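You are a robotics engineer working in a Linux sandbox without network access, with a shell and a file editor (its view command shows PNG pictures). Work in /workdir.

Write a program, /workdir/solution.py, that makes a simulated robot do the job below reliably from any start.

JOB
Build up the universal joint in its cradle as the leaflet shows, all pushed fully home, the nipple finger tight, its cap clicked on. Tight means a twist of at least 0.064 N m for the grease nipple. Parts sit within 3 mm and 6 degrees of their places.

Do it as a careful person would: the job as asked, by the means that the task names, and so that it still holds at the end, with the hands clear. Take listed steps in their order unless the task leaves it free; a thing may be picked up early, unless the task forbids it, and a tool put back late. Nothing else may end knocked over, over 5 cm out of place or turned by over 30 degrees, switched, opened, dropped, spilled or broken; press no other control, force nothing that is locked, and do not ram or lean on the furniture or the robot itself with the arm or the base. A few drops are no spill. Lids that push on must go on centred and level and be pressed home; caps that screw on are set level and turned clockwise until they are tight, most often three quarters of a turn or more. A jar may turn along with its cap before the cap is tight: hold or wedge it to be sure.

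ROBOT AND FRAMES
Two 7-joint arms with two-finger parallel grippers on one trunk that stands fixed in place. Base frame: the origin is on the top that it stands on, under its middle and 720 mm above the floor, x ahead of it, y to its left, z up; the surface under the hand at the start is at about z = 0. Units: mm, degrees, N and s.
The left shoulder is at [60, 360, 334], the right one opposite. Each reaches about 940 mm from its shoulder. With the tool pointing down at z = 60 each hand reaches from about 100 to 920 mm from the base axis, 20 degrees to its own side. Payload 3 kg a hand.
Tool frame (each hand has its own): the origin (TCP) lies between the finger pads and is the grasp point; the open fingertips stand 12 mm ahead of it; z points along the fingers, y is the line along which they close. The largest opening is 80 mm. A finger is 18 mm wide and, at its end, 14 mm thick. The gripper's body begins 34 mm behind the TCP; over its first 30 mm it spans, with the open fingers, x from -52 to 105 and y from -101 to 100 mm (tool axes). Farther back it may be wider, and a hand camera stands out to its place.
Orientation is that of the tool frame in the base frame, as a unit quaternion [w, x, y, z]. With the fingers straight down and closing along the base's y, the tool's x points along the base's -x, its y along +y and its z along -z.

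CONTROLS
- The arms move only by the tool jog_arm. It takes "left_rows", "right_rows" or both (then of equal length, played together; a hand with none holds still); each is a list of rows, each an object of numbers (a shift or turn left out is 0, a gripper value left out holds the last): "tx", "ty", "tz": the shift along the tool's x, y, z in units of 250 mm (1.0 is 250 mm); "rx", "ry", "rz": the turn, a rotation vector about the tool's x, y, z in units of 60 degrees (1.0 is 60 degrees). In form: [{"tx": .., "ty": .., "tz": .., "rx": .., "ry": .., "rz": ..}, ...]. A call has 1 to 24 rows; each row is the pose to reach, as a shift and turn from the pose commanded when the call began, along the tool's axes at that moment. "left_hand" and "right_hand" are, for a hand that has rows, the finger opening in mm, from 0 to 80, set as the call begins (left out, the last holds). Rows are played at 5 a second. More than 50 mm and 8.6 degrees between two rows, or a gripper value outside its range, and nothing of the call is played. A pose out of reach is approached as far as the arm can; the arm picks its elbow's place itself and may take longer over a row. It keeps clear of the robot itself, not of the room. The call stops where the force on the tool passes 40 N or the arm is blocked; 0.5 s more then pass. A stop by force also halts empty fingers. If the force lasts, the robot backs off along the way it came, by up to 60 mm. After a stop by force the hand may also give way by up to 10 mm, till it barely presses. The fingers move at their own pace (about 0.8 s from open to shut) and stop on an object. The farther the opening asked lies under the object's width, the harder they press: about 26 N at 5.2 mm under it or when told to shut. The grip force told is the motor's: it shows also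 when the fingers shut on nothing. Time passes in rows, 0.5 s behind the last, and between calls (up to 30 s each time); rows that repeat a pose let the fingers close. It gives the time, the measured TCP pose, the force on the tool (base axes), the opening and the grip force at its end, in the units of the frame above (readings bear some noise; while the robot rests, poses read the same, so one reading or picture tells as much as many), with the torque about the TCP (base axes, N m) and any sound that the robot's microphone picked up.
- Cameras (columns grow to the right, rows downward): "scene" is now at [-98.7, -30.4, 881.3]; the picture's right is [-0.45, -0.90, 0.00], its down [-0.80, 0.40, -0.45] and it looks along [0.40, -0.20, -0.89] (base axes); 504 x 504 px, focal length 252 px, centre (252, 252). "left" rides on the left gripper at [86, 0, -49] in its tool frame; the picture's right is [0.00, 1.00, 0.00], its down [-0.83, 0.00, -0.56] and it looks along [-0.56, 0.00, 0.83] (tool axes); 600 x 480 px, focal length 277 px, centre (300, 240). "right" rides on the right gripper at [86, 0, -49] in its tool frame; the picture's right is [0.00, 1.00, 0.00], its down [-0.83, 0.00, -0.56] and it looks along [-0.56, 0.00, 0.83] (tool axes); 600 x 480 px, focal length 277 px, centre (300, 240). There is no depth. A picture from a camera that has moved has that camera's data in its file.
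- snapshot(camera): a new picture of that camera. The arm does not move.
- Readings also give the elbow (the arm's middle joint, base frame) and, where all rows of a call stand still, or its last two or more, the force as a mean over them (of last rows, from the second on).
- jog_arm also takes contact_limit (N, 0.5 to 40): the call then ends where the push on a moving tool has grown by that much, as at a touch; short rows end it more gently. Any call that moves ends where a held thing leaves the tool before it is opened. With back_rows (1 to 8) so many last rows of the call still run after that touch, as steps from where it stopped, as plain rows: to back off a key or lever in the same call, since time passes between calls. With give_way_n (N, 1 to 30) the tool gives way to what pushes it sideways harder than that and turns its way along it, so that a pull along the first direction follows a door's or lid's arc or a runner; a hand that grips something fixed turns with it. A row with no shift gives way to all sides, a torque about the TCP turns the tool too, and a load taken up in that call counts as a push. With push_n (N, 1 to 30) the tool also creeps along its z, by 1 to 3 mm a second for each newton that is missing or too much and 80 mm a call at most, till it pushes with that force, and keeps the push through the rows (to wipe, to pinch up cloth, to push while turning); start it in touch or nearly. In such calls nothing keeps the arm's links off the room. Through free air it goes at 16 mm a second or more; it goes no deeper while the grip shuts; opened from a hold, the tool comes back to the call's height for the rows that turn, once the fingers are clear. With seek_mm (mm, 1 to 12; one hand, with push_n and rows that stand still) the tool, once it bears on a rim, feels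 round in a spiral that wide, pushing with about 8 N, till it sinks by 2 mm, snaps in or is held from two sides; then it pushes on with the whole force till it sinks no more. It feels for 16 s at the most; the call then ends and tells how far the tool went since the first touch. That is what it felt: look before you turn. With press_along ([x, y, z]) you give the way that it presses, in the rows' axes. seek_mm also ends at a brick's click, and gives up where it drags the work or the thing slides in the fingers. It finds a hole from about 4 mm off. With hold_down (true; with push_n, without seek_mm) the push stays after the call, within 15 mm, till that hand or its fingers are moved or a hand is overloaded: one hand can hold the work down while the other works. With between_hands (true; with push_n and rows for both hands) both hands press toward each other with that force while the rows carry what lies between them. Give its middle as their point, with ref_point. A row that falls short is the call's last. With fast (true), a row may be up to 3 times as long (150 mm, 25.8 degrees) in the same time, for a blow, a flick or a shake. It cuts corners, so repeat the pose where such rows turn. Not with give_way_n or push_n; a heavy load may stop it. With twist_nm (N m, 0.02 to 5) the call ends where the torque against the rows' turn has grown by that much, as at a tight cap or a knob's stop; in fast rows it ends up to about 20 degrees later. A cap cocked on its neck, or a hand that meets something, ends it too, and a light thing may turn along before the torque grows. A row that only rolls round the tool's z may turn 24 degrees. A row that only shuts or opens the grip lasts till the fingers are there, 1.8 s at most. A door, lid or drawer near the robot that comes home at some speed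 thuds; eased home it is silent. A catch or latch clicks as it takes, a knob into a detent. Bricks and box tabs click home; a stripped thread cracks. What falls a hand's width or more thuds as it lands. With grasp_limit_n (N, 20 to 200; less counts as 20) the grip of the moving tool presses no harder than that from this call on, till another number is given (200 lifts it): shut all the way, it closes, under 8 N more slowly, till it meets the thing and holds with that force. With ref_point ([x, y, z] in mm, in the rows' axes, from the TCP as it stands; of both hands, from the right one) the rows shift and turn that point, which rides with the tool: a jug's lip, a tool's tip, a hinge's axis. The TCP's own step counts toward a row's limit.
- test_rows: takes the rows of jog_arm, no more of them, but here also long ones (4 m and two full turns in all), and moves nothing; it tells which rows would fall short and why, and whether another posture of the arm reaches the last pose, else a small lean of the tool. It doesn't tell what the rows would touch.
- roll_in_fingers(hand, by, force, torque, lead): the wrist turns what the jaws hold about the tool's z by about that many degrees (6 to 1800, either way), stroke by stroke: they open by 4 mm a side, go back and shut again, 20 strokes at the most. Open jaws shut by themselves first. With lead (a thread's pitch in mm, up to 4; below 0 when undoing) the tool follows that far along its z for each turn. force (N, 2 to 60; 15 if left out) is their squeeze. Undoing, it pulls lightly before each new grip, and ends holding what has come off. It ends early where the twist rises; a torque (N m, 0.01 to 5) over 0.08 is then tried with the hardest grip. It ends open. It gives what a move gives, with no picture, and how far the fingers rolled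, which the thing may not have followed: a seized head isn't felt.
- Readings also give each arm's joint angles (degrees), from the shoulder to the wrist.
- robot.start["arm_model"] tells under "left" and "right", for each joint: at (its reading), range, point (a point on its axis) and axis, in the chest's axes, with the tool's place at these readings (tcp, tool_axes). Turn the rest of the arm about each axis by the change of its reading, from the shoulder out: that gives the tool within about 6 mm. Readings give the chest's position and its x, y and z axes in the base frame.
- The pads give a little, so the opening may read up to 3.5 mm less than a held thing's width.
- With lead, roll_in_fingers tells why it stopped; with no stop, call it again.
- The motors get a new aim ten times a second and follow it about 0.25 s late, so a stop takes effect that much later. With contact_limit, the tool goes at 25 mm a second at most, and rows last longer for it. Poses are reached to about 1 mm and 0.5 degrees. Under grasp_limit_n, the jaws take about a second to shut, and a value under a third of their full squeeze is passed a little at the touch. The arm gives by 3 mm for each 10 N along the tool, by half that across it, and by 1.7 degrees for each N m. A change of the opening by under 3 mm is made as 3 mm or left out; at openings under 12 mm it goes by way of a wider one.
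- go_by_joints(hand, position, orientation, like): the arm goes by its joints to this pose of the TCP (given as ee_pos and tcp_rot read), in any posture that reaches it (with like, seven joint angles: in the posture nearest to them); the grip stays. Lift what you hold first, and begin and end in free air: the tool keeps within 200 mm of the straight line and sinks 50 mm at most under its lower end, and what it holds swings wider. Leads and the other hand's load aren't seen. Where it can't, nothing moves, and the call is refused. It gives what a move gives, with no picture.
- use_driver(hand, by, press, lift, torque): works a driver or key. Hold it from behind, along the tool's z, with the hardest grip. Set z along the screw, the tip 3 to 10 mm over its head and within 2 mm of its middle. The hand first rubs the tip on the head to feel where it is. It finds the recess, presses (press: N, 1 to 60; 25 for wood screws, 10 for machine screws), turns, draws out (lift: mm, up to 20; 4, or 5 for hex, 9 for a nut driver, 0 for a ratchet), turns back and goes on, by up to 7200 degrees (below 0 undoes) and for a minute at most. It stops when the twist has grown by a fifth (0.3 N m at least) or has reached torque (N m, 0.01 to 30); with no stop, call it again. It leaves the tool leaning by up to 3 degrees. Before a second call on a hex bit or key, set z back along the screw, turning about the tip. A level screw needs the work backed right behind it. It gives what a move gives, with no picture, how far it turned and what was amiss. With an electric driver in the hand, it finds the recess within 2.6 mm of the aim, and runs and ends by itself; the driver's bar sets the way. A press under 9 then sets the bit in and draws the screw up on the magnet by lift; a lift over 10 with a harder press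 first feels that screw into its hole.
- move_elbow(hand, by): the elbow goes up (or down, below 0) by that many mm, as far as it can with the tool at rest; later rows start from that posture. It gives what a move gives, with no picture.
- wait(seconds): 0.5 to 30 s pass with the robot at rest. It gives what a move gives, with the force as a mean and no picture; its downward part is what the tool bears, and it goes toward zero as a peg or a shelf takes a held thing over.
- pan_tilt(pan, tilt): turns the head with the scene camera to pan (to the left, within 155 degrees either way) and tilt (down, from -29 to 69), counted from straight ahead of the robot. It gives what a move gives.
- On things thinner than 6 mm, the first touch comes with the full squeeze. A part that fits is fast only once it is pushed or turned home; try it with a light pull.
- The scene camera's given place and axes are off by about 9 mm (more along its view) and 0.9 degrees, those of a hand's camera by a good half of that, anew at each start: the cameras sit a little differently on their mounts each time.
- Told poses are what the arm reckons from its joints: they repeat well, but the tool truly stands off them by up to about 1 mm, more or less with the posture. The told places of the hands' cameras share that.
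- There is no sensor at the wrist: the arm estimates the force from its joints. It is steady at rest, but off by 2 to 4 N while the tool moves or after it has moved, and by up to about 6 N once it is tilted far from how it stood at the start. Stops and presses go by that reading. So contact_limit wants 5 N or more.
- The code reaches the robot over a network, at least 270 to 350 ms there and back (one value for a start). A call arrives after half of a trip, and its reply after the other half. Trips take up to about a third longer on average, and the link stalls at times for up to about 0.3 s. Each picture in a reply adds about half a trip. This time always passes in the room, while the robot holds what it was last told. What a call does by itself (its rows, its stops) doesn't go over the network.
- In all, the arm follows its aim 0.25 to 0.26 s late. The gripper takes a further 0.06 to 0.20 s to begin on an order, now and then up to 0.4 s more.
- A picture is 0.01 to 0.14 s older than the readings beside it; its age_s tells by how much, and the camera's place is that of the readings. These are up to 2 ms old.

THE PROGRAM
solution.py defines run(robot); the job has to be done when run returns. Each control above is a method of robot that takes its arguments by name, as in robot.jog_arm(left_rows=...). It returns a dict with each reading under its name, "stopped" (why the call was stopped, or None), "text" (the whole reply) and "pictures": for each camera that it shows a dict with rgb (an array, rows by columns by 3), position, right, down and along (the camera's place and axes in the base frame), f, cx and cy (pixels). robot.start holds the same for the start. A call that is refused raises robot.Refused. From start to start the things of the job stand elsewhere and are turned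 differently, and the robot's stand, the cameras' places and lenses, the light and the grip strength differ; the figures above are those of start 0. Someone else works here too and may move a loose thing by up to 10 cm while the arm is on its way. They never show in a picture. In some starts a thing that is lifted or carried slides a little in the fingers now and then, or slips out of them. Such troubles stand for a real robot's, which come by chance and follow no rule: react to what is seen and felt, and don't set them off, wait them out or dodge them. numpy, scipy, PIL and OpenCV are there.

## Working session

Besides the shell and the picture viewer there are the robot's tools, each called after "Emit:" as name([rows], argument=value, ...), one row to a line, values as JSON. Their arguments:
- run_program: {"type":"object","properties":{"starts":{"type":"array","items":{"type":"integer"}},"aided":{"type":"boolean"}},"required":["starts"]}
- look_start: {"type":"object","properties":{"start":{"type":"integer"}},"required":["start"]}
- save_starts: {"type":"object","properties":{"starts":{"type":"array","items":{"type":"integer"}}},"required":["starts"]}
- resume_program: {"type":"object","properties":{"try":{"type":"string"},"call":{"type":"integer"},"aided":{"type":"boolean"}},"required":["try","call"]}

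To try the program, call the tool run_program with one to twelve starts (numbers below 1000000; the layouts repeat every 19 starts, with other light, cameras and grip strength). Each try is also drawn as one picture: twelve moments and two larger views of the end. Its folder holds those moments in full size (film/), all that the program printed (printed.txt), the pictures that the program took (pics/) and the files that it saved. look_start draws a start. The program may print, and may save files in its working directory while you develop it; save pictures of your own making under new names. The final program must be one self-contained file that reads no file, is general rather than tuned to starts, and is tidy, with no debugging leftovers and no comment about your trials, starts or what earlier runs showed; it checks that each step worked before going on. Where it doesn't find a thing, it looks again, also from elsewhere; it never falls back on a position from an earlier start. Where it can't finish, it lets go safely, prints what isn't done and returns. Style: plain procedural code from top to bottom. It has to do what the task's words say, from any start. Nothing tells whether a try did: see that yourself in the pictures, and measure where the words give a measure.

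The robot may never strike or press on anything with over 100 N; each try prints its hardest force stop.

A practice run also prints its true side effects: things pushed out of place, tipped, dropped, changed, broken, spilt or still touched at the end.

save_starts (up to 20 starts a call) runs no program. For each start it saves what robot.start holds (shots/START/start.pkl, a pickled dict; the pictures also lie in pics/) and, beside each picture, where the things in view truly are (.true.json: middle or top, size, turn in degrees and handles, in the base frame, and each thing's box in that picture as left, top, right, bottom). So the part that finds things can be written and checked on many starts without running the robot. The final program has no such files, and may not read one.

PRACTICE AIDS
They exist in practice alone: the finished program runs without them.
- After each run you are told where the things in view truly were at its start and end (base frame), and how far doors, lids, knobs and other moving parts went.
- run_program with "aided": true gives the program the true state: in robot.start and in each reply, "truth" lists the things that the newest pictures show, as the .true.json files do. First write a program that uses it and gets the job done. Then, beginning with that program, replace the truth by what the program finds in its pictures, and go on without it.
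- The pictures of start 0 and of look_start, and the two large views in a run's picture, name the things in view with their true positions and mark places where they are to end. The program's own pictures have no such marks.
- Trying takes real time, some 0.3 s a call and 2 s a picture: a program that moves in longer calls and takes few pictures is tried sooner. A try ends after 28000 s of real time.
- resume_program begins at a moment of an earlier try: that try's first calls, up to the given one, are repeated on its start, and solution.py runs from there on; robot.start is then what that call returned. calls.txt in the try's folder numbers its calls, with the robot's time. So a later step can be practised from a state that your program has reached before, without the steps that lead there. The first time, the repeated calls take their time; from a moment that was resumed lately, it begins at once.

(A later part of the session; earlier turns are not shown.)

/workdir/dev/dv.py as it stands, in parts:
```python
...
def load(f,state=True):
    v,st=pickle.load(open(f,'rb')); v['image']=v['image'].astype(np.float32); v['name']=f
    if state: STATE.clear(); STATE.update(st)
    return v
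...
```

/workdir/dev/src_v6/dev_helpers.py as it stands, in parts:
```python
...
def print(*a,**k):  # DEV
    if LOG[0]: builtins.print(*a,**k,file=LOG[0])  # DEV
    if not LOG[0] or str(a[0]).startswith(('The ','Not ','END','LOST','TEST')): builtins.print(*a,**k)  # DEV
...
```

```bash
cd /workdir; sed -n 195,266p runs/042_start3003/log.txt | grep -av goq | cut -c1-220; echo; sed -n 366,380p runs/042_start3017/log.txt | cut -c1-300
```

```text
STEP seal [-1. -0. -0.] None kit 259.8 calls 134
   plan [-1. -0. -0.] 24 1.14 1.14
   begin left merit 1.14 at [370.  -27.3  39.8] z [-0. -0. -1.] x [ 0.  1. -0.]
   resting v34 seal [370.71  -4.86  32.82] [0.61 0.86 0.03] [ 1.   -0.   -0.01]      support 0.87 contrast 0.80
   jog l 271.8 [370.7, -26.0, 39.5] e [-0.0, 0.5, -0.3, 0.2] F [-0.5, 0.5, -0.4] op 18.4 0.0 J [46, 25, 4, 136, -4, 19, -36]   
   jog l 273.5 [370.8, -26.1, 39.7] e [0.1, 0.4, -0.1, 0.2] F [-0.7, 0.4, -0.2] op 5.6 42.2 J [46, 25, 4, 136, -4, 19, -36]   
   jog l 275.7 [371.1, -26.3, 115.2] e [-0.2, 0.1, 0.4, 0.1] F [-0.1, 0.6, 1.5] op 5.6 42.2 J [45, 14, 6, 138, -2, 29, -38]   
STEP seal [-1. -0. -0.] [-1. -0. -0.] left 275.7 calls 141
   begin left merit 0.92 at [ 258.1 -214.2  102.1] z [ 0. -0. -1.] x [-0.01 -1.    0.  ]
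   held v35 seal 1 [-0.05 -0.   -0.04] 0.16 [0.14 0.14]
   held v35 seal 223 [-1.5  -0.   -0.89] 1.0 [0.29 0.14]
   cross v35 [ 329.22 -236.69   94.01] [ 0.1  -0.03 -0.29] 0.65
   jog l 286.7 [258.4, -216.5, 100.1] e [0.1, 0.1, 0.1, 0.1] F [-0.3, 0.8, 1.3] op 5.6 41.7 J [43, 34, 29, 113, -25, 39, -183]   
   cross v36 [ 328.5  -237.18   94.49] [ 0.   -0.02 -0.16] 0.49
   held v36 seal 1 [-0.06 -0.   -0.05] 1.0 [0.29 0.15]
   jog l 289.1 [260.5, -217.6, 100.0] e [-0.5, -0.3, -0.4, 0.2] F [-2.5, 2.6, 2.5] op 5.6 41.6 J [43, 34, 29, 113, -25, 39, -183]   
   jog l 294.7 [265.2, -217.1, 101.1] e [-6.3, 0.2, 0.7, 0.5] F [-0.9, 0.9, 1.9] op 5.6 42.0 J [42, 34, 29, 113, -25, 40, -184]   stopped in row 23 (left hand): the force on the tool changed by as muc
   taken to 63.52 
   jog l 295.9 [258.2, -217.5, 99.3] e [0.7, -0.2, -1.1, 0.2] F [0.2, 0.3, 1.4] op 5.6 41.6 J [43, 34, 29, 113, -25, 39, -182]   
   jog l 297.7 [257.9, -217.4, 159.9] e [0.4, -0.3, -0.5, 0.3] F [-1.0, -0.8, 0.5] op 5.6 42.1 J [39, 27, 33, 113, -21, 45, -185]   
STEP seal [-1. -0. -0.] [-1. -0. -0.] left 297.7 calls 152
STEP seal [-1. -0. -0.] None left 297.7 calls 152
   begin left merit 0.85 at [369.7  12.8  41.7] z [ 0. -0. -1.] x [-0. -1.  0.]
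   jog l 306.5 [369.5, 12.4, 52.4] e [-0.2, -0.4, -0.3, 0.1] F [-1.0, 0.1, -1.1] op 5.6 42.8 J [-13, 37, 53, 138, -60, 33, -180]   
   jog l 312.2 [370.3, 12.3, 41.0] e [0.6, -0.5, 2.3, 0.2] F [2.9, 0.2, 4.9] op 5.6 42.4 J [-11, 38, 51, 137, -63, 32, -179]   
   jog l 315.4 [369.4, 13.1, 98.7] e [-0.3, 0.0, -0.0, 0.2] F [0.0, 0.2, -0.5] op 12.4 0.0 J [-21, 31, 63, 141, -52, 36, -186]   
STEP seal [-1. -0. -0.] None None 315.4 calls 159
   begin left merit 0.90 at [ 295.2 -179.   295.8] z [ 0.28 -0.48 -0.83] x [ 0.41 -0.72  0.56]
   kit [ 331.03 -236.22   94.63] [-0.04  0.04 -0.26] [0.72]
   begin left merit 0.94 at [412.8 -71.8 116.9] z [ 0.28  0.48 -0.83] x [0.41 0.72 0.56]
   jog l 337.2 [412.2, -71.9, 116.9] e [-0.6, -0.1, 0.0, 0.2] F [1.0, -0.1, 0.5] op 79.6 0.1 J [58, 29, 1, 112, -34, 62, -39]   
   jog l 339.9 [359.0, 20.2, 116.8] e [-0.1, 0.3, -0.1, 0.2] F [2.3, 1.6, -0.7] op 79.6 0.0 J [56, 15, 1, 134, -38, 54, -34]   
   jog l 342.6 [274.9, -45.4, 116.8] e [-0.4, -0.0, -0.1, 0.2] F [-0.9, 0.6, 0.5] op 79.6 0.0 J [63, 18, 8, 129, -32, 61, -27]   
   examined [374.  -8.  26.] [38, 39, 40] None [('rubber seal', [370.0, -7.0, 33.0], 90.0, 90)]
   loose seal 0.81 [0.8, 0.81, 0.55] [370.1  -6.4  33.1] [ 1.   -0.02  0.  ] [0.78 0.96 0.83] [0.89 0.76 0.69]
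STEP seal [-1. -0. -0.] None kit 342.6 calls 172
   plan [-1. -0. -0.] 24 0.92 0.92
   begin left merit 0.83 at [369.7 -28.   40.1] z [ 0. -0. -1.] x [ 0.02  1.   -0.  ]
   resting v41 seal [370.41  -6.81  33.12] [ 0.32 -0.37 -0.01] [ 1.   -0.   -0.01]      support 0.84 contrast 0.82
   jog l 368.7 [370.0, -28.4, 40.6] e [-0.4, 0.0, 0.5, 0.3] F [-0.4, 0.3, 0.1] op 18.0 0.0 J [53, 25, -1, 136, 2, 19, -40]   
   jog l 370.5 [370.0, -28.3, 40.4] e [-0.4, 0.1, 0.3, 0.3] F [-0.4, 0.3, -0.1] op 5.4 42.2 J [53, 25, -1, 136, 2, 19, -40]   
   jog l 372.5 [370.6, -28.2, 115.2] e [-0.2, 0.2, 0.1, 0.3] F [-0.3, 0.0, -0.9] op 5.4 42.2 J [53, 14, -1, 138, 1, 28, -40]   
STEP seal [-1. -0. -0.] [-1. -0. -0.] left 372.5 calls 178
   begin left merit 0.83 at [ 259.5 -218.8  107.2] z [-0.01  0.26 -0.97] x [ 0.02 -0.97 -0.26]
   held v42 seal 1 [ 0.15 -0.    0.11] 1.0 [0.28 0.14]
   cross v42 [ 329.8  -236.55   93.82] [ 0.05 -0.    1.13] 0.61
   jog l 383.8 [258.4, -218.9, 106.2] e [-0.1, 0.1, -0.4, 0.3] F [0.0, 0.2, 0.9] op 5.4 41.8 J [53, 38, 22, 99, -20, 62, -184]   
   cross v43 [ 329.41 -237.39   93.8 ] [-0.01 -0.05  0.43] 0.55
   held v43 seal 1 [ 0.01 -0.    0.  ] 1.0 [0.27 0.14]
   jog l 386.2 [262.0, -220.2, 107.0] e [0.1, 0.5, -0.4, 0.2] F [1.6, 0.1, 0.8] op 5.4 42.3 J [52, 38, 22, 99, -21, 62, -185]   
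   jog l 391.8 [271.2, -219.9, 107.2] e [-1.2, 0.7, -0.2, 0.3] F [-2.4, 4.6, 1.3] op 5.4 41.6 J [52, 39, 22, 98, -21, 62, -186]   
   jog l 393.0 [271.5, -219.9, 107.2] e [-0.6, 0.7, -0.2, 0.3] F [-1.9, 4.5, 1.2] op 5.4 42.2 J [52, 39, 22, 98, -21, 62, -186]   
   taken to 57.88 
   jog l 395.9 [272.1, -236.5, 165.5] e [-0.2, -0.4, 0.1, 0.2] F [0.5, 0.7, -0.2] op 12.4 0.1 J [52, 36, 24, 93, -19, 70, -187]   
   cross v44 [ 329.73 -236.73   93.69] [ 0.05 -0.05  1.22] 0.66
   seated v44 seal [-1. -0. -0.] 58.06 tilt 0.6      support 0.64 contrast 0.91
STEP seal [-1. -0. -0.] [-1. -0. -0.] cross 395.9 calls 190

   goq r 531.2 [412.8, -258.7, 427.1] e [-0.3, 0.2, 0.3, 0.3] F [0.3, -0.7, -1.1] op 70.5 0.1 J [14, -24, 3, 126, -2, 94, -3] 1  
   goq r 533.7 [288.8, -298.5, 645.8] e [0.9, 0.3, -0.0, 0.3] F [-3.2, -2.0, -1.4] op 70.5 0.1 J [14, -45, 0, 110, 0, 115, 0] 0  
   goq l 535.4 [614.4, 241.1, 386.5] e [0.6, -1.1, -0.0, 0.5] F [0.7, 0.5, -0.3] op 26.5 0.1 J [4, 1, 12, 110, -10, 69, -29] 0  
   goq l 537.2 [615.7, -17.4, 313.7] e [1.0, -1.2, -0.3, 0.2] F [0.6, 0.0, -0.9] op 26.5 0.0 J [17, 22, 23, 95, -21, 63, -49] 0  
   goq l 539.8 [487.0, -257.4, 210.1] e [0.5, 1.3, -0.0, 0.2] F [1.0, -0.1, -1.5] op 26.5 0.0 J [34, 42, 29, 82, -29, 53, -69] 0  
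   goq l 541.5 [263.2, -415.1, 98.5] e [-0.6, 1.0, -0.0, 0.1] F [0.1, 0.4, -1.7] op 26.5 0.0 J [51, 63, 35, 69, -37, 44, -90] 1  
   resting v59 cup [ 265.91 -434.41   34.01] [ 2.23 -1.01 -0.29] [ 1. -0. -0.]      support 0.80 contrast 0.80
   jog l 547.3 [266.2, -432.8, 40.0] e [0.3, -0.1, -0.3, 0.2] F [-0.7, -0.4, -1.7] op 50.5 0.0 J [56, 73, 33, 57, -37, 44, -92]   
   jog l 548.8 [266.4, -432.3, 40.7] e [0.5, 0.4, 0.4, 0.3] F [0.3, -0.5, -0.2] op 37.0 43.0 J [56, 73, 33, 57, -37, 44, -92]   stopped in row 1 (left hand): the force on the tool passed its limit a
   jog l 550.9 [265.8, -418.4, 112.5] e [-0.2, 0.0, -0.9, 0.1] F [-0.1, 0.8, -3.4] op 37.0 43.1 J [52, 62, 35, 68, -36, 45, -90]   
STEP cup [-1. -0. -0.] [-1. -0. -0.] left 550.9 calls 261
   begin left merit 0.74 at [ 246.8 -281.9  100.7] z [ 0.   -0.5  -0.86] x [-1. -0. -0.]
   goq l 553.5 [276.0, -411.1, 177.2] e [-0.2, -0.2, 0.2, 0.3] F [-0.3, 0.8, -3.6] op 37.0 43.2 J [49, 50, 31, 84, -23, 27, -38] 0  
   goq l 555.8 [318.5, -374.6, 238.1] e [0.2, 0.3, 0.1, 0.1] F [0.3, 0.5, -3.9] op 37.0 42.9 J [46, 38, 26, 99, -10, 9, 14] 0  
   goq l 558.0 [247.3, -261.9, 135.7] e [0.5, -0.1, 0.5, 0.3] F [-0.1, 0.6, -3.6] op 37.0 43.6 J [52, 30, 22, 124, 6, 0, 63] 4  
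```

```bash
cd /workdir; sed -n 286,516p runs/042_start3003/log.txt | grep -av "goq\|cross v\|begin" | cut -c1-180 | sed 's/J \[[^]]*\]//'
```

```text
STEP seal [0. 1. 0.] [0. 1. 0.] left 427.4 calls 205
   held v48 seal 1 [-0.  0. -0.] 0.86 [0.3  0.14]
   jog l 435.2 [348.3, -164.9, 100.4] e [-0.6, -0.2, -0.1, 0.3] F [-1.7, 0.6, 1.4] op 5.4 41.9    
   held v49 seal 1 [ 0.04 -0.    0.03] 0.86 [0.3  0.14]
   jog l 437.9 [349.3, -167.8, 100.3] e [-0.1, 0.5, -0.3, 0.0] F [-0.6, 1.1, 2.3] op 5.4 41.9    
   jog l 443.5 [349.4, -178.2, 100.9] e [-0.1, 0.6, 0.3, 0.0] F [1.5, 0.1, 1.9] op 5.4 41.9    
   jog l 444.8 [349.4, -178.2, 100.9] e [-0.1, 0.3, 0.3, 0.0] F [1.7, -0.2, 1.9] op 5.4 42.3    
   taken to 57.65 
   jog l 447.6 [349.5, -177.8, 160.5] e [-0.0, 0.5, -0.1, 0.1] F [0.2, 0.8, 1.2] op 12.4 0.1    
   seated v50 seal [0. 1. 0.] 57.61 tilt 0.5      support 0.71 contrast 0.80
STEP seal [0. 1. 0.] [0. 1. 0.] cross 447.6 calls 215
   jog l 457.3 [328.9, -159.8, 97.9] e [0.0, 0.3, -0.1, 0.2] F [1.3, 0.9, 2.8] op 26.5 0.1    
   jog l 461.7 [329.1, -185.9, 97.8] e [0.1, 1.1, -0.2, 0.2] F [1.0, 3.2, 2.1] op 26.5 0.1    
   pushed to 37.83 [1.  3.2 2.1]
   jog l 464.0 [329.0, -181.6, 157.7] e [-0.0, 0.2, -0.3, 0.3] F [-1.6, 0.0, -1.2] op 26.5 0.1    
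   seated v52 seal [0. 1. 0.] 40.45 tilt 0.7      support 0.73 contrast 0.76
STEP seal [0. 1. 0.] [0. 1. 0.] cross 464.0 calls 223
   jog l 471.1 [330.2, -163.9, 97.1] e [-0.2, 0.3, -0.2, 0.2] F [0.0, 0.3, -0.1] op 26.5 0.1    
   jog l 475.2 [330.1, -185.9, 97.0] e [-0.1, 1.6, -0.3, 0.3] F [0.1, 5.0, -0.4] op 26.3 0.0    
   pushed to 38.3 [ 0.1  5.  -0.4]
   jog l 477.7 [345.5, -181.9, 155.4] e [-0.3, 0.1, 0.2, 0.2] F [-0.4, -0.8, 0.2] op 26.5 0.1    
   seated v54 seal [0. 1. 0.] 40.45 tilt 0.8      support 0.70 contrast 0.75
STEP seal [0. 1. 0.] [0. 1. 0.] cross 477.7 calls 230
   jog l 486.3 [329.2, -163.5, 97.9] e [0.6, 0.3, 0.0, 0.2] F [0.5, 0.7, 0.6] op 26.5 0.1    
   jog l 490.3 [328.8, -185.8, 98.0] e [0.4, 1.3, 0.1, 0.2] F [-0.2, 2.6, 2.6] op 26.5 0.3    
   pushed to 38.02 [-0.2  2.6  2.6]
   jog l 492.6 [312.5, -181.2, 155.9] e [-0.4, 0.5, 0.1, 0.2] F [1.5, -2.0, -0.6] op 26.5 0.1    
   seated v56 seal [0. 1. 0.] 38.57 tilt 0.3      support 0.79 contrast 0.74
STEP seal [1. 0. 0.] None kit 492.6 calls 238
   plan [1. 0. 0.] 24 1.27 1.27
   resting v57 seal [312.75  -5.24  32.98] [-0.53  1.42  0.02] [ 1.   -0.   -0.01]      support 0.75 contrast 0.79
   jog l 500.7 [312.8, -27.1, 39.6] e [0.0, -0.3, -0.4, 0.2] F [-1.2, 0.3, 1.6] op 18.4 0.1    
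   jog l 502.5 [312.8, -27.0, 39.7] e [0.0, -0.2, -0.3, 0.2] F [-1.3, 0.4, 1.6] op 5.4 42.4    
   jog l 504.5 [313.4, -26.4, 114.9] e [-0.1, 0.4, -0.1, 0.2] F [-0.9, 0.1, 0.0] op 5.4 42.2    
STEP seal [1. 0. 0.] [1. 0. 0.] left 504.5 calls 244
   held v58 seal 1 [-0.01  0.   -0.  ] 0.0 [0.17 0.17]
   held v58 seal 223 [-1.31  0.   -0.74] 1.0 [0.29 0.17]
   jog l 511.8 [400.8, -256.9, 99.8] e [0.2, 0.1, 0.1, 0.3] F [-0.2, -1.3, 1.1] op 5.4 42.0    
   held v59 seal 1 [-0.12  0.   -0.1 ] 1.0 [0.31 0.16]
   jog l 514.5 [396.9, -256.6, 99.8] e [-0.1, 0.3, 0.2, 0.3] F [-0.3, 0.3, 0.0] op 5.4 41.3    
   jog l 520.1 [390.9, -256.3, 101.1] e [4.4, 0.5, 1.5, 0.3] F [8.6, -0.2, 1.9] op 5.4 41.4    
   jog l 521.4 [389.9, -256.4, 101.0] e [3.1, 0.4, 1.4, 0.1] F [7.2, 0.5, 2.2] op 5.4 42.3    
   taken to 60.46 
   jog l 523.0 [400.6, -256.2, 99.1] e [0.1, 0.7, -0.5, 0.2] F [1.4, -1.3, 2.1] op 5.4 42.0    
   jog l 524.8 [400.1, -256.4, 159.3] e [-0.3, 0.3, -0.3, 0.1] F [-0.5, -0.5, -0.8] op 5.4 42.2    
STEP seal [1. 0. 0.] [1. 0. 0.] left 524.8 calls 254
   held v60 seal 1 [ 0.18 -0.    0.14] 1.0 [0.31 0.16]
   jog l 530.8 [400.7, -253.8, 105.3] e [-0.1, -0.3, 0.3, 0.2] F [-1.0, -0.8, 0.6] op 5.4 42.1    
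   held v61 seal 1 [ 0.01 -0.    0.01] 1.0 [0.31 0.17]
   jog l 533.9 [399.5, -252.0, 105.9] e [1.8, -0.7, -0.5, 0.4] F [-0.3, -0.3, -0.5] op 5.4 42.0    stopped in row 4 (left hand): the force on the too
   taken to 69.24 
   jog l 534.9 [401.8, -252.7, 105.9] e [0.6, 0.4, 0.4, 0.5] F [0.6, -0.4, 0.5] op 5.4 42.0    
   jog l 536.7 [402.0, -236.8, 164.1] e [0.8, 0.7, 0.7, 0.3] F [1.4, -0.9, 0.2] op 5.4 42.3    
STEP seal [1. 0. 0.] [1. 0. 0.] left 536.7 calls 262
   held v62 seal 1 [ 0. -0.  0.] 1.0 [0.28 0.16]
   jog l 544.5 [401.1, -255.3, 95.4] e [-0.3, -0.0, 0.7, 0.2] F [0.1, -4.4, 1.3] op 5.4 42.5    
   held v63 seal 1 [ 0.01 -0.    0.  ] 1.0 [0.29 0.15]
   jog l 547.3 [398.0, -256.6, 92.4] e [0.1, -0.3, -0.5, 0.1] F [-0.3, -0.5, 1.6] op 5.4 42.3    
   jog l 551.9 [394.0, -256.7, 95.1] e [6.6, -0.1, 2.2, 0.2] F [2.3, -0.2, 1.5] op 5.4 42.0    stopped in row 19 (left hand): the force on the tool c
   taken to 63.57 
   jog l 553.1 [401.1, -255.1, 94.2] e [-0.3, 0.0, -0.4, 0.1] F [-1.2, -1.2, 0.2] op 5.4 41.9    
   jog l 555.0 [401.5, -270.2, 151.9] e [-0.2, 0.3, -0.7, 0.2] F [0.3, 1.4, 1.8] op 5.4 42.0    
STEP seal [1. 0. 0.] None left 555.0 calls 272
   jog l 562.8 [372.4, -27.1, 52.7] e [0.2, -0.0, -0.3, 0.1] F [0.3, -0.8, 1.9] op 5.4 42.0    
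   jog l 568.4 [371.5, -27.1, 39.8] e [-0.7, -0.0, 0.8, 0.2] F [-4.6, -0.8, 2.1] op 5.4 41.8    
   jog l 571.6 [371.6, -26.5, 99.1] e [-0.5, 0.4, 0.1, 0.1] F [-1.8, -1.0, 0.1] op 12.4 0.0    
STEP seal [1. 0. 0.] None None 571.6 calls 278
   kit [ 330.86 -235.26   94.78] [-0.03  0.04 -0.35] [0.66]
   jog l 588.5 [411.7, -70.2, 116.9] e [-0.0, 0.0, -0.1, 0.3] F [0.1, -0.9, 0.3] op 79.9 0.1    
   jog l 591.2 [357.4, 21.7, 116.8] e [-0.5, 0.3, -0.2, 0.3] F [0.2, 1.4, 1.2] op 79.9 0.0    
   jog l 593.9 [273.7, -43.8, 117.3] e [-0.5, 0.4, 0.3, 0.3] F [0.8, -0.4, 1.1] op 79.9 0.1    
   examined [373.  -7.  26.] [65, 66, 67] None [('rubber seal', [372.0, -7.0, 33.0], -90.0, 90)]
   loose seal 0.77 [0.77, 0.77, 0.55] [371.3  -7.2  33.3] [1. 0. 0.] [0.78 0.89 0.65] [0.86 0.77 0.74]
STEP seal [1. 0. 0.] None kit 593.9 calls 290
   plan [1. 0. 0.] 24 1.06 1.06
   resting v68 seal [371.42  -7.67  33.25] [ 0.08 -0.47 -0.02] [ 1.   -0.01 -0.01]      support 0.88 contrast 0.85
   jog l 617.4 [371.1, -29.8, 40.4] e [-0.2, -0.5, 0.1, 0.1] F [0.2, 0.8, 2.0] op 18.2 0.1    
   jog l 619.1 [371.0, -29.6, 40.1] e [-0.3, -0.3, -0.2, 0.1] F [0.2, 0.7, 1.5] op 5.4 41.7    
   jog l 621.1 [371.4, -29.0, 114.7] e [-0.3, 0.3, -0.6, 0.1] F [-0.1, -0.2, 0.1] op 5.4 42.2    
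STEP seal [1. 0. 0.] [1. 0. 0.] left 621.1 calls 296
   held v69 seal 1 [0.3  0.   0.22] 1.0 [0.32 0.15]
   jog l 627.1 [400.8, -249.4, 110.6] e [-0.5, 0.1, -0.3, 0.2] F [-0.8, 0.6, 1.1] op 5.4 41.6    
   held v70 seal 1 [0.02 0.   0.01] 1.0 [0.31 0.16]
   jog l 629.8 [397.9, -249.4, 111.4] e [-0.1, -0.5, 0.1, 0.2] F [0.1, 0.5, -0.3] op 5.4 41.5    
   jog l 635.5 [388.3, -249.4, 111.2] e [0.8, -0.3, -0.0, 0.3] F [2.1, -3.5, 1.5] op 5.4 42.1    
   jog l 636.7 [388.0, -249.4, 111.2] e [0.2, -0.3, -0.0, 0.3] F [1.6, -3.3, 1.6] op 5.4 41.4    
   taken to 57.44 
   jog l 639.5 [387.5, -218.8, 163.3] e [0.3, 0.4, 0.1, 0.1] F [0.3, -1.2, 1.3] op 12.4 0.0    
   seated v71 seal [1. 0. 0.] 58.41 tilt 0.2      support 0.63 contrast 0.97
STEP seal [1. 0. 0.] [1. 0. 0.] cross 639.5 calls 306
   jog l 649.0 [406.8, -234.3, 97.7] e [0.2, 0.2, 0.1, 0.1] F [0.0, 0.2, 2.5] op 26.5 0.1    
   jog l 653.4 [380.5, -235.1, 97.7] e [1.6, -0.1, 0.1, 0.2] F [3.2, -2.1, 0.6] op 26.5 0.1    
   pushed to 38.32 [ 3.2 -2.1  0.6]
   jog l 655.8 [384.8, -234.6, 157.8] e [0.4, 0.3, 0.2, 0.2] F [-0.6, 0.5, 2.4] op 26.5 0.1    
   seated v73 seal [1. 0. 0.] 38.22 tilt 0.2      support 0.94 contrast 0.83
STEP seal [-0. -1. -0.] None kit 655.8 calls 314
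   plan [-0. -1. -0.] 24 1.26 1.26
   resting v74 seal [428.85  -5.41  33.11] [-3.24  1.29  0.04] [ 1. -0. -0.]      support 0.87 contrast 0.77
   jog l 664.8 [428.4, -26.8, 40.0] e [-0.4, 0.2, -0.1, 0.4] F [0.4, 0.5, 1.1] op 18.4 0.1    
   jog l 666.6 [428.4, -26.8, 40.1] e [-0.4, 0.2, -0.0, 0.3] F [0.1, 0.7, 1.8] op 5.6 42.5    
   jog l 668.7 [428.3, -26.7, 115.3] e [-0.8, 0.3, 0.2, 0.3] F [0.3, -0.3, 1.5] op 5.6 42.0    
STEP seal [-0. -1. -0.] [-0. -1. -0.] left 668.7 calls 320
   held v75 seal 1 [0. 0. 0.] 0.0 [0.21 0.16]
   held v75 seal 223 [-1.76 -0.    0.8 ] 0.86 [0.26 0.16]
   jog l 677.1 [311.6, -307.9, 101.4] e [-0.5, -0.2, 0.0, 0.2] F [-0.7, 0.1, 1.5] op 5.6 41.8    
   held v76 seal 1 [-0.05 -0.   -0.04] 1.0 [0.27 0.16]
   jog l 679.7 [311.7, -304.4, 101.8] e [-0.1, -0.2, 0.4, 0.3] F [-1.4, 0.5, 0.6] op 5.6 42.3    
   jog l 685.2 [310.2, -297.8, 101.8] e [-1.4, -4.1, 0.4, 0.5] F [-2.1, -0.7, 1.5] op 5.6 41.9    stopped in row 23 (left hand): the force on the tool
   taken to 61.2 
   jog l 686.6 [312.2, -307.0, 101.4] e [0.4, 0.7, -0.0, 0.5] F [-5.5, 5.0, 3.6] op 5.6 41.9    
   jog l 688.4 [313.6, -308.0, 160.8] e [1.7, -0.2, -0.6, 0.3] F [0.1, 1.8, 0.1] op 5.6 42.1    
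STEP seal [-0. -1. -0.] [-0. -1. -0.] left 688.4 calls 330
STEP seal [-0. -1. -0.] None left 688.4 calls 330
   jog l 697.1 [314.8, -25.7, 55.0] e [-0.2, 0.2, 0.1, 0.3] F [-1.2, 0.7, 1.9] op 5.6 42.1    
   jog l 702.7 [313.6, -26.0, 41.4] e [-1.4, -0.1, 0.5, 0.2] F [-4.3, 1.4, 1.7] op 5.6 42.7    
   jog l 705.5 [314.8, -25.6, 100.3] e [-0.2, 0.1, -0.6, 0.3] F [-0.9, -0.6, 0.1] op 12.4 0.1    
STEP seal [-0. -1. -0.] None None 705.5 calls 337
   kit [ 330.42 -235.36   94.99] [-0.03  0.03 -0.19] [0.69]
   jog l 723.6 [381.6, -60.2, 117.5] e [-0.6, -0.1, 0.3, 0.2] F [-1.7, -0.1, 1.0] op 79.6 0.1    
   jog l 726.2 [306.7, 14.9, 117.8] e [0.1, 0.3, 0.6, 0.2] F [-1.5, -0.5, -0.2] op 79.6 0.1    
   jog l 728.9 [242.2, -69.8, 117.5] e [-0.4, 0.4, 0.3, 0.2] F [-1.3, 0.6, 0.8] op 79.6 0.0    
   examined [313.  -6.  26.] [78, 79, 80] None [('rubber seal', [314.0, -9.0, 33.0], -90.0, 90)]
   loose seal 0.78 [0.78, 0.78, 0.57] [313.4  -8.4  33.5] [1. 0. 0.] [0.62 0.92 0.67] [0.83 0.85 0.81]
STEP seal [-0. -1. -0.] None kit 728.9 calls 349
   plan [-0. -1. -0.] 24 0.92 0.92
   resting v81 seal [313.6   -8.44  33.46] [ 0.16 -0.05 -0.03] [ 1.  0. -0.]      support 0.91 contrast 0.83
   jog l 752.2 [313.7, -30.1, 40.2] e [0.1, -0.1, -0.3, 0.2] F [-0.9, 1.5, 0.1] op 18.2 0.0    
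   jog l 754.0 [313.7, -30.1, 40.3] e [0.1, -0.1, -0.2, 0.2] F [-0.7, 1.4, 0.2] op 5.4 41.9    
   jog l 756.1 [313.2, -29.8, 115.8] e [-0.5, 0.2, 0.3, 0.2] F [0.5, -0.4, 0.1] op 5.4 42.0    
STEP seal [-0. -1. -0.] [-0. -1. -0.] left 756.1 calls 355
   held v82 seal 1 [0.48 0.   0.36] 1.0 [0.26 0.16]
   jog l 765.1 [308.7, -308.1, 95.5] e [0.3, -0.2, 0.4, 0.2] F [-0.1, 0.5, 2.4] op 5.4 42.4    
   held v83 seal 1 [0.04 0.   0.03] 1.0 [0.26 0.16]
   jog l 768.0 [310.1, -305.6, 97.4] e [-0.4, -0.7, -0.2, 0.1] F [-0.9, -2.1, -0.1] op 5.4 41.8    
   jog l 772.5 [308.2, -301.0, 97.9] e [-2.1, -6.6, 0.3, 0.6] F [0.0, -1.0, -0.6] op 5.4 42.0    stopped in row 19 (left hand): the force on the tool
   taken to 63.69 
   jog l 773.7 [309.2, -307.4, 96.3] e [-0.3, 1.0, 0.4, 0.3] F [-0.3, 0.3, 2.3] op 5.4 42.3    
   jog l 775.5 [293.7, -308.1, 153.7] e [-0.4, 0.6, -0.2, 0.5] F [-0.2, -0.6, 1.6] op 5.4 42.0    
STEP seal [-0. -1. -0.] [-0. -1. -0.] left 775.5 calls 366
   held v84 seal 1 [-0.08 -0.   -0.06] 1.0 [0.28 0.15]
   jog l 783.1 [311.5, -307.7, 106.4] e [0.0, -0.3, 0.1, 0.2] F [-1.8, -0.4, 1.1] op 5.4 41.9    
   held v85 seal 1 [0.02 0.   0.01] 1.0 [0.29 0.16]
   jog l 785.9 [310.0, -304.4, 106.2] e [0.5, -0.3, 0.7, 0.2] F [-0.2, -1.1, 0.9] op 5.4 41.4    
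   jog l 791.5 [310.2, -294.6, 107.0] e [0.7, -1.0, 1.5, 0.1] F [2.2, -1.0, 1.0] op 5.4 42.1    
   jog l 792.8 [310.2, -294.4, 106.9] e [0.7, -0.5, 1.4, 0.2] F [2.3, -0.8, 1.5] op 5.4 41.5    
   taken to 57.79 
   jog l 795.7 [325.5, -293.4, 162.5] e [0.4, 0.4, -0.9, 0.2] F [-0.2, 0.2, -0.8] op 12.4 0.1    
   seated v86 seal [-0. -1. -0.] 58.49 tilt 0.8      support 0.87 contrast 0.90
STEP seal [-0. -1. -0.] [-0. -1. -0.] cross 795.7 calls 377
```

```bash
cd /workdir; ls *.png | head -50; ls runs | head -20; grep -il leaflet -r dev | head
```

```text
a.png
m1.png
m2.png
002_start0
003_start0
004_start0
005_start0
006_start0
007_start0
008_start4
009_start4
010_start0
011_start0
012_start0
013_start0
014_start0
015_start0
017_start3
018_start3
018_start4
019_start3
020_start3
021_start3
dev/src_v4/90_run.py
dev/src_v4/30_room.py
dev/src_v1/90_run.py
dev/src_v3/90_run.py
dev/src_v3/30_room.py
dev/src_v2/90_run.py
dev/src_v2/30_room.py
dev/src_v5/90_run.py
dev/src_v5/30_room.py
dev/src_v6/90_run.py
```

```bash
cd /workdir; ls runs/002_start0 runs/002_start0/pics runs/003_start0 runs/003_start0/pics; python3 - <<'EOF'
import json
t=json.load(open('shots/6/pics/000_scene.true.json')) if True else None
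for x in (t if isinstance(t,list) else t.get('things',t)):
    if any(k in x['name'] for k in ('seal','leaflet','dust ring')): print(x)
EOF
```

```text
runs/002_start0:
calls.txt
cross.pkl
cups.pkl
film
film.png
leaf0.pkl
leaf1.pkl
leaf2.pkl
leaf3.pkl
leaf4.pkl
nip.pkl
pics
printed.txt
rings.pkl
solution.py
top.pkl

runs/002_start0/pics:
000_left.json
000_left.png
000_right.json
000_right.png
000_scene.json
000_scene.png
004_right.json
004_right.png
006_right.json
006_right.png
009_right.json
009_right.png
011_right.json
011_right.png
014_right.json
014_right.png
016_right.json
016_right.png
019_right.json
019_right.png
021_right.json
021_right.png
023_right.json
023_right.png
028_right.json
028_right.png

runs/003_start0:
c00.pkl
c01.pkl
c02.pkl
c03.pkl
c04.pkl
c05.pkl
c06.pkl
c07.pkl
c08.pkl
c09.pkl
c10.pkl
c11.pkl
calls.txt
film
film.png
pics
printed.txt
s0.pkl
s1.pkl
s2.pkl
s3.pkl
s4.pkl
s5.pkl
s6.pkl
solution.py

runs/003_start0/pics:
000_left.json
000_left.png
000_right.json
000_right.png
000_scene.json
000_scene.png
006_left.json
006_left.png
009_left.json
009_left.png
013_left.json
013_left.png
017_left.json
017_left.png
019_left.json
019_left.png
021_left.json
021_left.png
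025_left.json
025_left.png
028_left.json
028_left.png
030_left.json
030_left.png
034_left.json
034_left.png
036_left.json
036_left.png
038_left.json
038_left.png
048_left.json
048_left.png
053_left.json
053_left.png
055_left.json
055_left.png
060_left.json
060_left.png
064_left.json
064_left.png
069_left.json
069_left.png
072_left.json
072_left.pngTraceback (most recent call last):
  File "<stdin>", line 2, in <module>
FileNotFoundError: [Errno 2] No such file or directory: 'shots/6/pics/000_scene.true.json'
```

```bash
cd /workdir; python3 - <<'EOF'
import cv2,numpy as np
ims=[cv2.imread(f'runs/002_start0/pics/{n:03d}_right.png') for n in (16,19,21,23,28,9)]
cv2.imwrite('m1.png',np.vstack([np.hstack(ims[:3]),np.hstack(ims[3:])]))
EOF
ls shots/6 shots/6/pics
```

```text
shots/6:
pics
start.pkl

shots/6/pics:
000_left.json
000_left.png
000_right.json
000_right.png
000_scene.json
000_scene.png
```

View /workdir/m1.png

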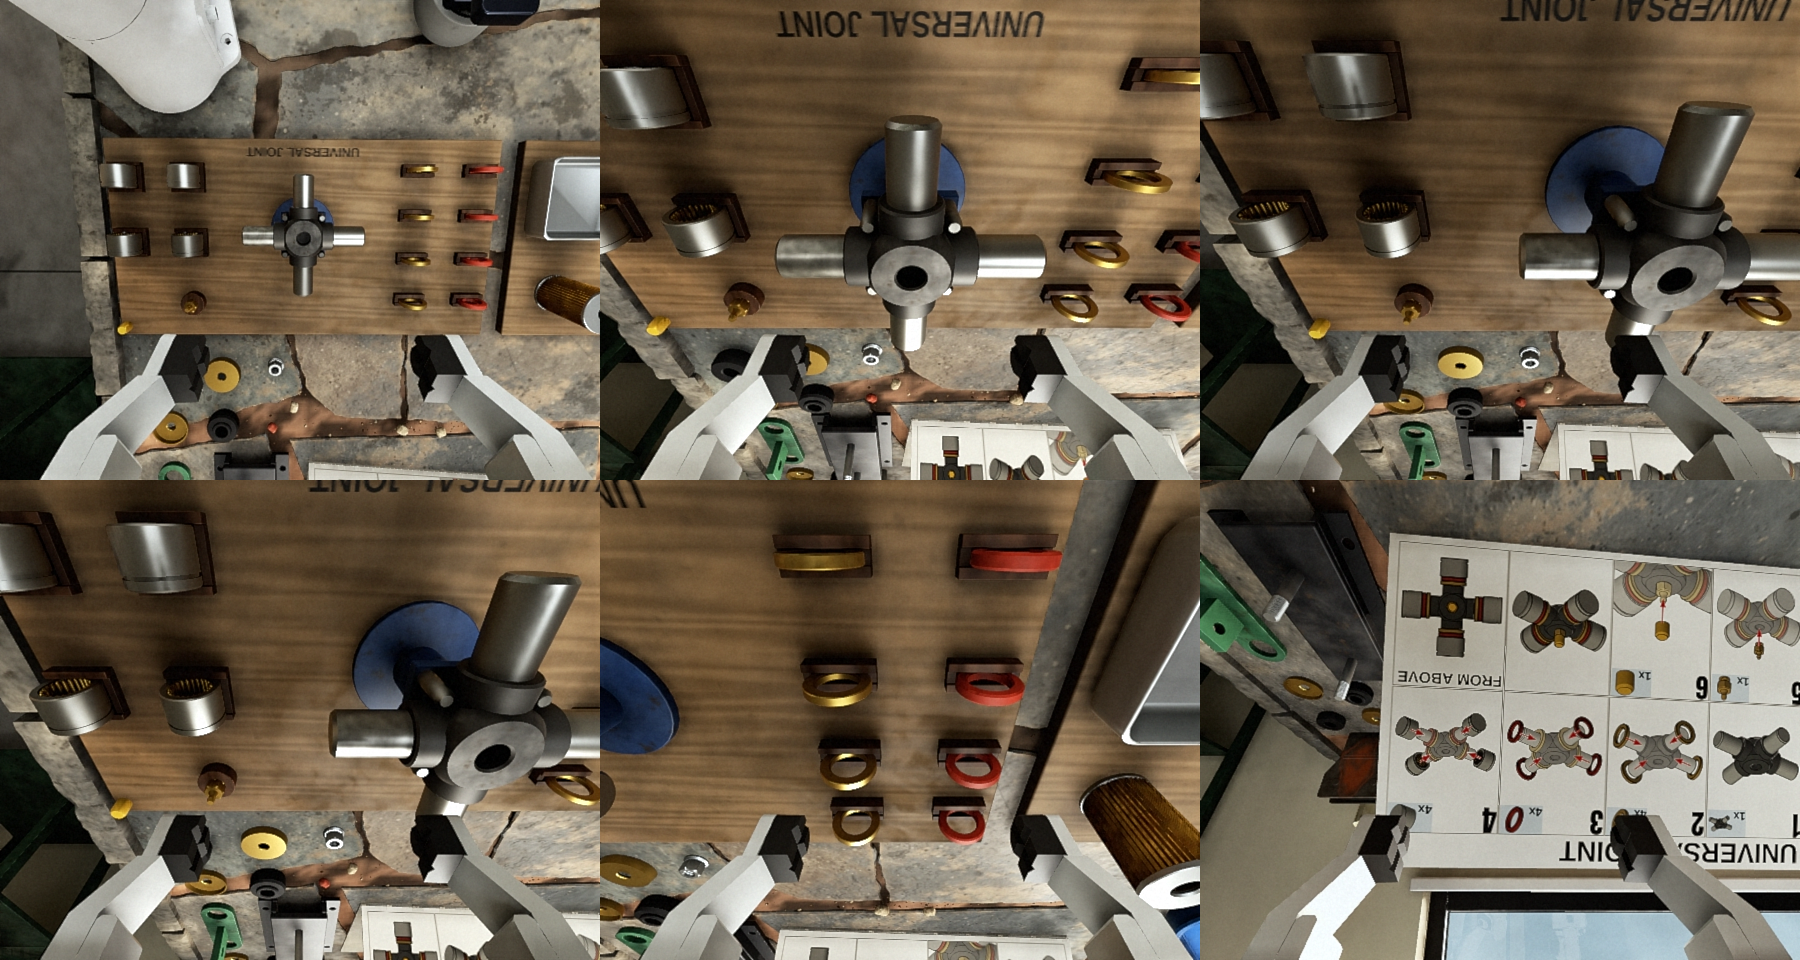

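```bash
cd /workdir; python3 dev/show.py 42:3003 3 520 zoom bare 38 39 40 65 66 67
```

```text
(no output)
```

View /workdir/m1.png

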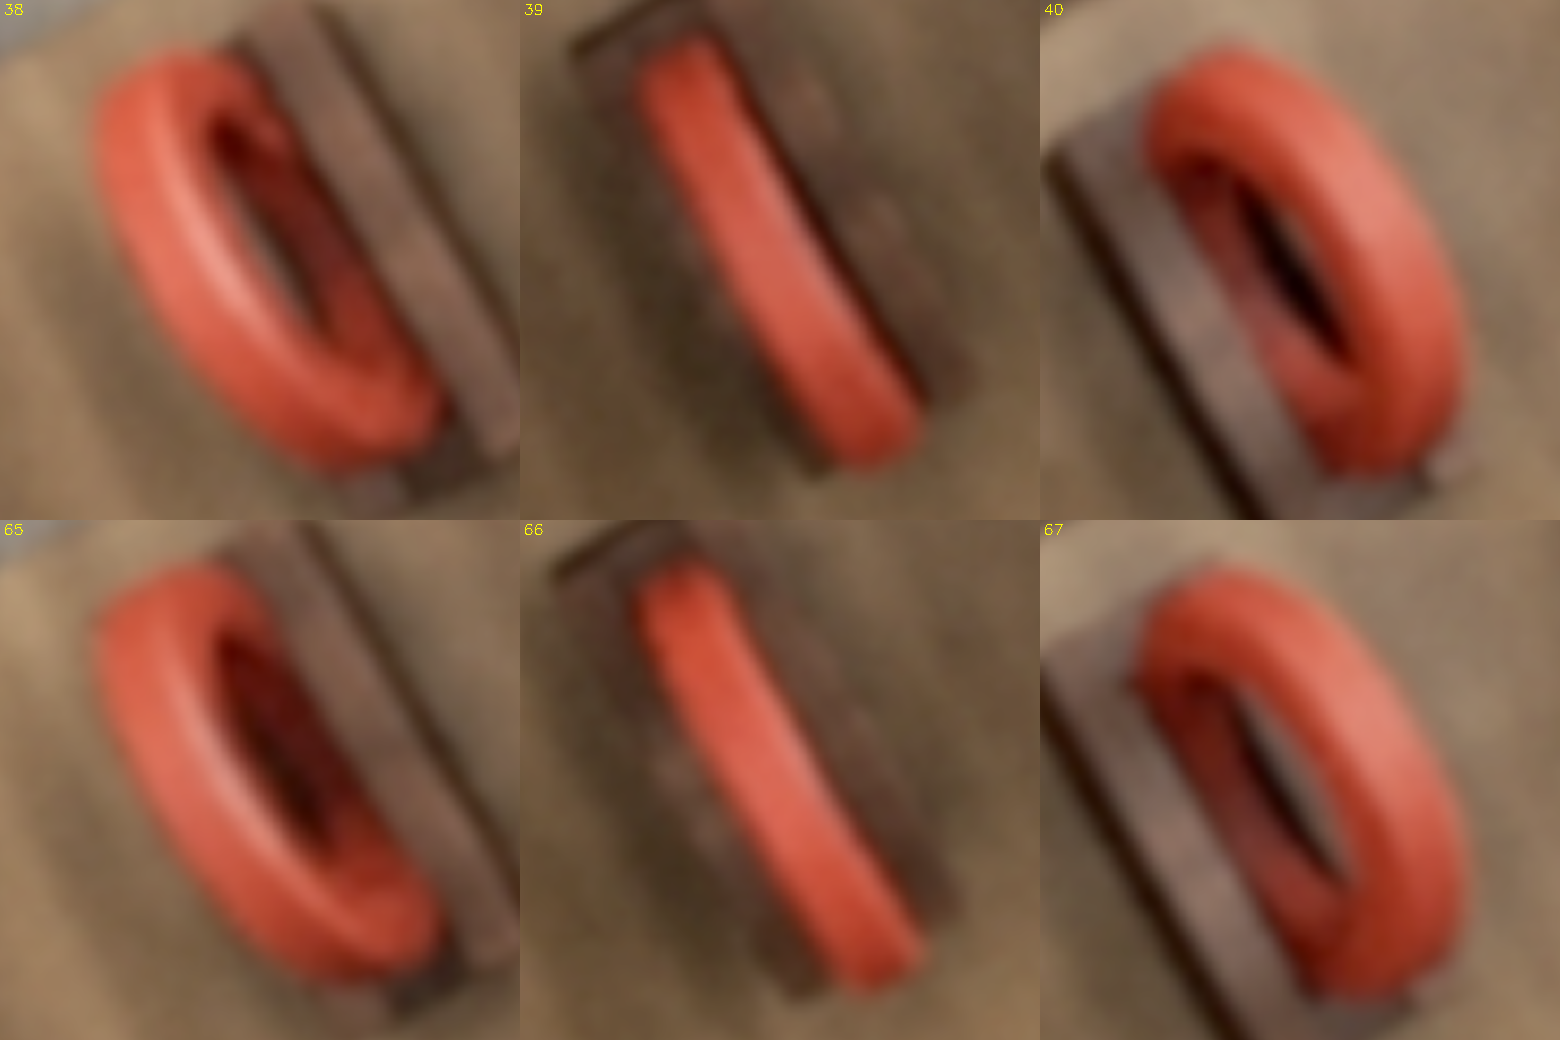

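```bash
cd /workdir; cat > dev/misses.py <<'EOF'
import glob,re,sys
for f in sorted(sum([glob.glob(f'/workdir/runs/{a}_start*/log.txt') for a in sys.argv[1:]],[])):
    out=[];kind=None;slid='';grip=0
    for l in open(f,errors='ignore'):
        if l.startswith('STEP'):
            m=re.match(r'STEP (.*?) \[([^]]*)\] (None|\[[^]]*\]) (\S+)',l); kind,goal,on=m.group(1),m.group(2),m.group(4)
            if on in('kit',None,'None'): slid=''
            if on=='None': out.append(f'<{kind} lost>')
        m=re.search(r'held v\d+ (dust ring|seal) (\d+) \[([^]]*)\]',l)
        if m and m.group(2)!='1': slid='slid['+','.join(m.group(3).split())+']'
        m=re.search(r'op [\d.]+ ([\d.]+) J',l)
        if m: grip=max(grip,float(m.group(1)))
        m=re.search(r'taken to ([\d.]+)',l)
        if m:
            d=float(m.group(1)); lim={"dust ring": 58.7, "seal": 58.7, "cup": 66.0, "nipple": 29.0, "cap": 37.0}[kind]
            g=''.join(n for n,v in zip('XYZ',goal.split()) if abs(float(v))>.5); g=('-' if '-1' in goal else '')+g
            if d>lim or slid: out.append(f'{kind}{g}:{on[0]}:{d:.1f}{"MISS" if d>lim else "ok"}{slid}')
    print(f.split('/')[-2],round(grip),' '.join(out))
EOF
python3 dev/misses.py 038 042
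```

```text
038_start1048 36 <dust ring lost> <seal lost> <nipple lost> <nipple lost> <cap lost> <cap lost> <cap lost> <cap lost> <cap lost> <cap lost> <cap lost> <cap lost> <cap lost> <cap lost>
038_start1053 36 dust ringX:l:55.6okslid[0.07,-0.,-2.46] <cap lost>
038_start2000 41 <cap lost>
038_start2001 23 dust ring-Y:l:54.3okslid[0.05,-0.,0.03] <nipple lost> <cap lost>
038_start2002 36 <cap lost>
038_start21 31 seal-X:l:57.1okslid[0.1,0.,1.57] sealY:l:57.4okslid[1.6,0.,1.07] <cap lost>
038_start23 30 <cap lost>
038_start26 30 <cap lost>
038_start29 32 dust ringX:l:53.7okslid[-0.97,-0.,3.02] <seal lost> seal-Y:l:57.5okslid[-1.21,-0.,-0.15] <cap lost>
038_start30 25 <cap lost> <cap lost>
038_start33 42 seal-Y:l:62.6MISSslid[-1.42,0.,-0.33] seal-Y:l:58.9MISSslid[-1.42,0.,-0.33] seal-Y:l:57.0okslid[-1.42,0.,-0.33] <cap lost>
038_start35 37 <dust ring lost> <dust ring lost> <dust ring lost> <dust ring lost> cupY:l:68.9MISS <cap lost>
042_start3002 26 <cap lost>
042_start3003 43 dust ring-Y:l:54.6okslid[-0.6,0.,1.43] seal-X:l:63.5MISSslid[-1.5,-0.,-0.89] <seal lost> sealX:l:60.5MISSslid[-1.31,0.,-0.74] sealX:l:69.2MISSslid[-1.31,0.,-0.74] sealX:l:63.6MISSslid[-1.31,0.,-0.74] <seal lost> seal-Y:l:61.2MISSslid[-1.76,-0.,0.8] <seal lost> seal-Y:l:63.7MISS <cup lost> <cup lost> <cap lost>
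042_start3004 42 dust ring-X:l:54.0okslid[-1.72,0.,0.85] dust ring-Y:l:54.1okslid[-0.46,0.,0.53] sealY:l:56.4okslid[-1.15,0.,-0.11] <cap lost>
042_start3005 45 dust ring-Y:l:54.4okslid[-0.67,-0.,0.37] <cap lost>
042_start3006 21 seal-Y:l:57.2okslid[-1.37,-0.,-0.31] <cap lost>
042_start3010 31 <cap lost>
042_start3012 43 <seal lost> <seal lost> <seal lost> <cap lost> <cap lost>
042_start3013 24 <cap lost> <cap lost>
042_start3014 26 seal-X:l:57.1okslid[-1.16,-0.,-0.63] sealX:l:57.4okslid[-0.57,0.,-1.06] <cap lost>
042_start3015 26 dust ringX:l:53.6okslid[-1.01,-0.,-0.] <cap lost>
042_start3017 44 seal-X:l:57.6okslid[-1.04,-0.,-0.53] sealY:l:57.3okslid[-1.2,-0.,-0.15] <cap lost>
042_start3020 36 <cap lost>
```

```bash
cd /workdir; python3 dev/show.py 42:3003 3 520 zoom 34 57 74 41 68 81
```

```text
(no output)
```

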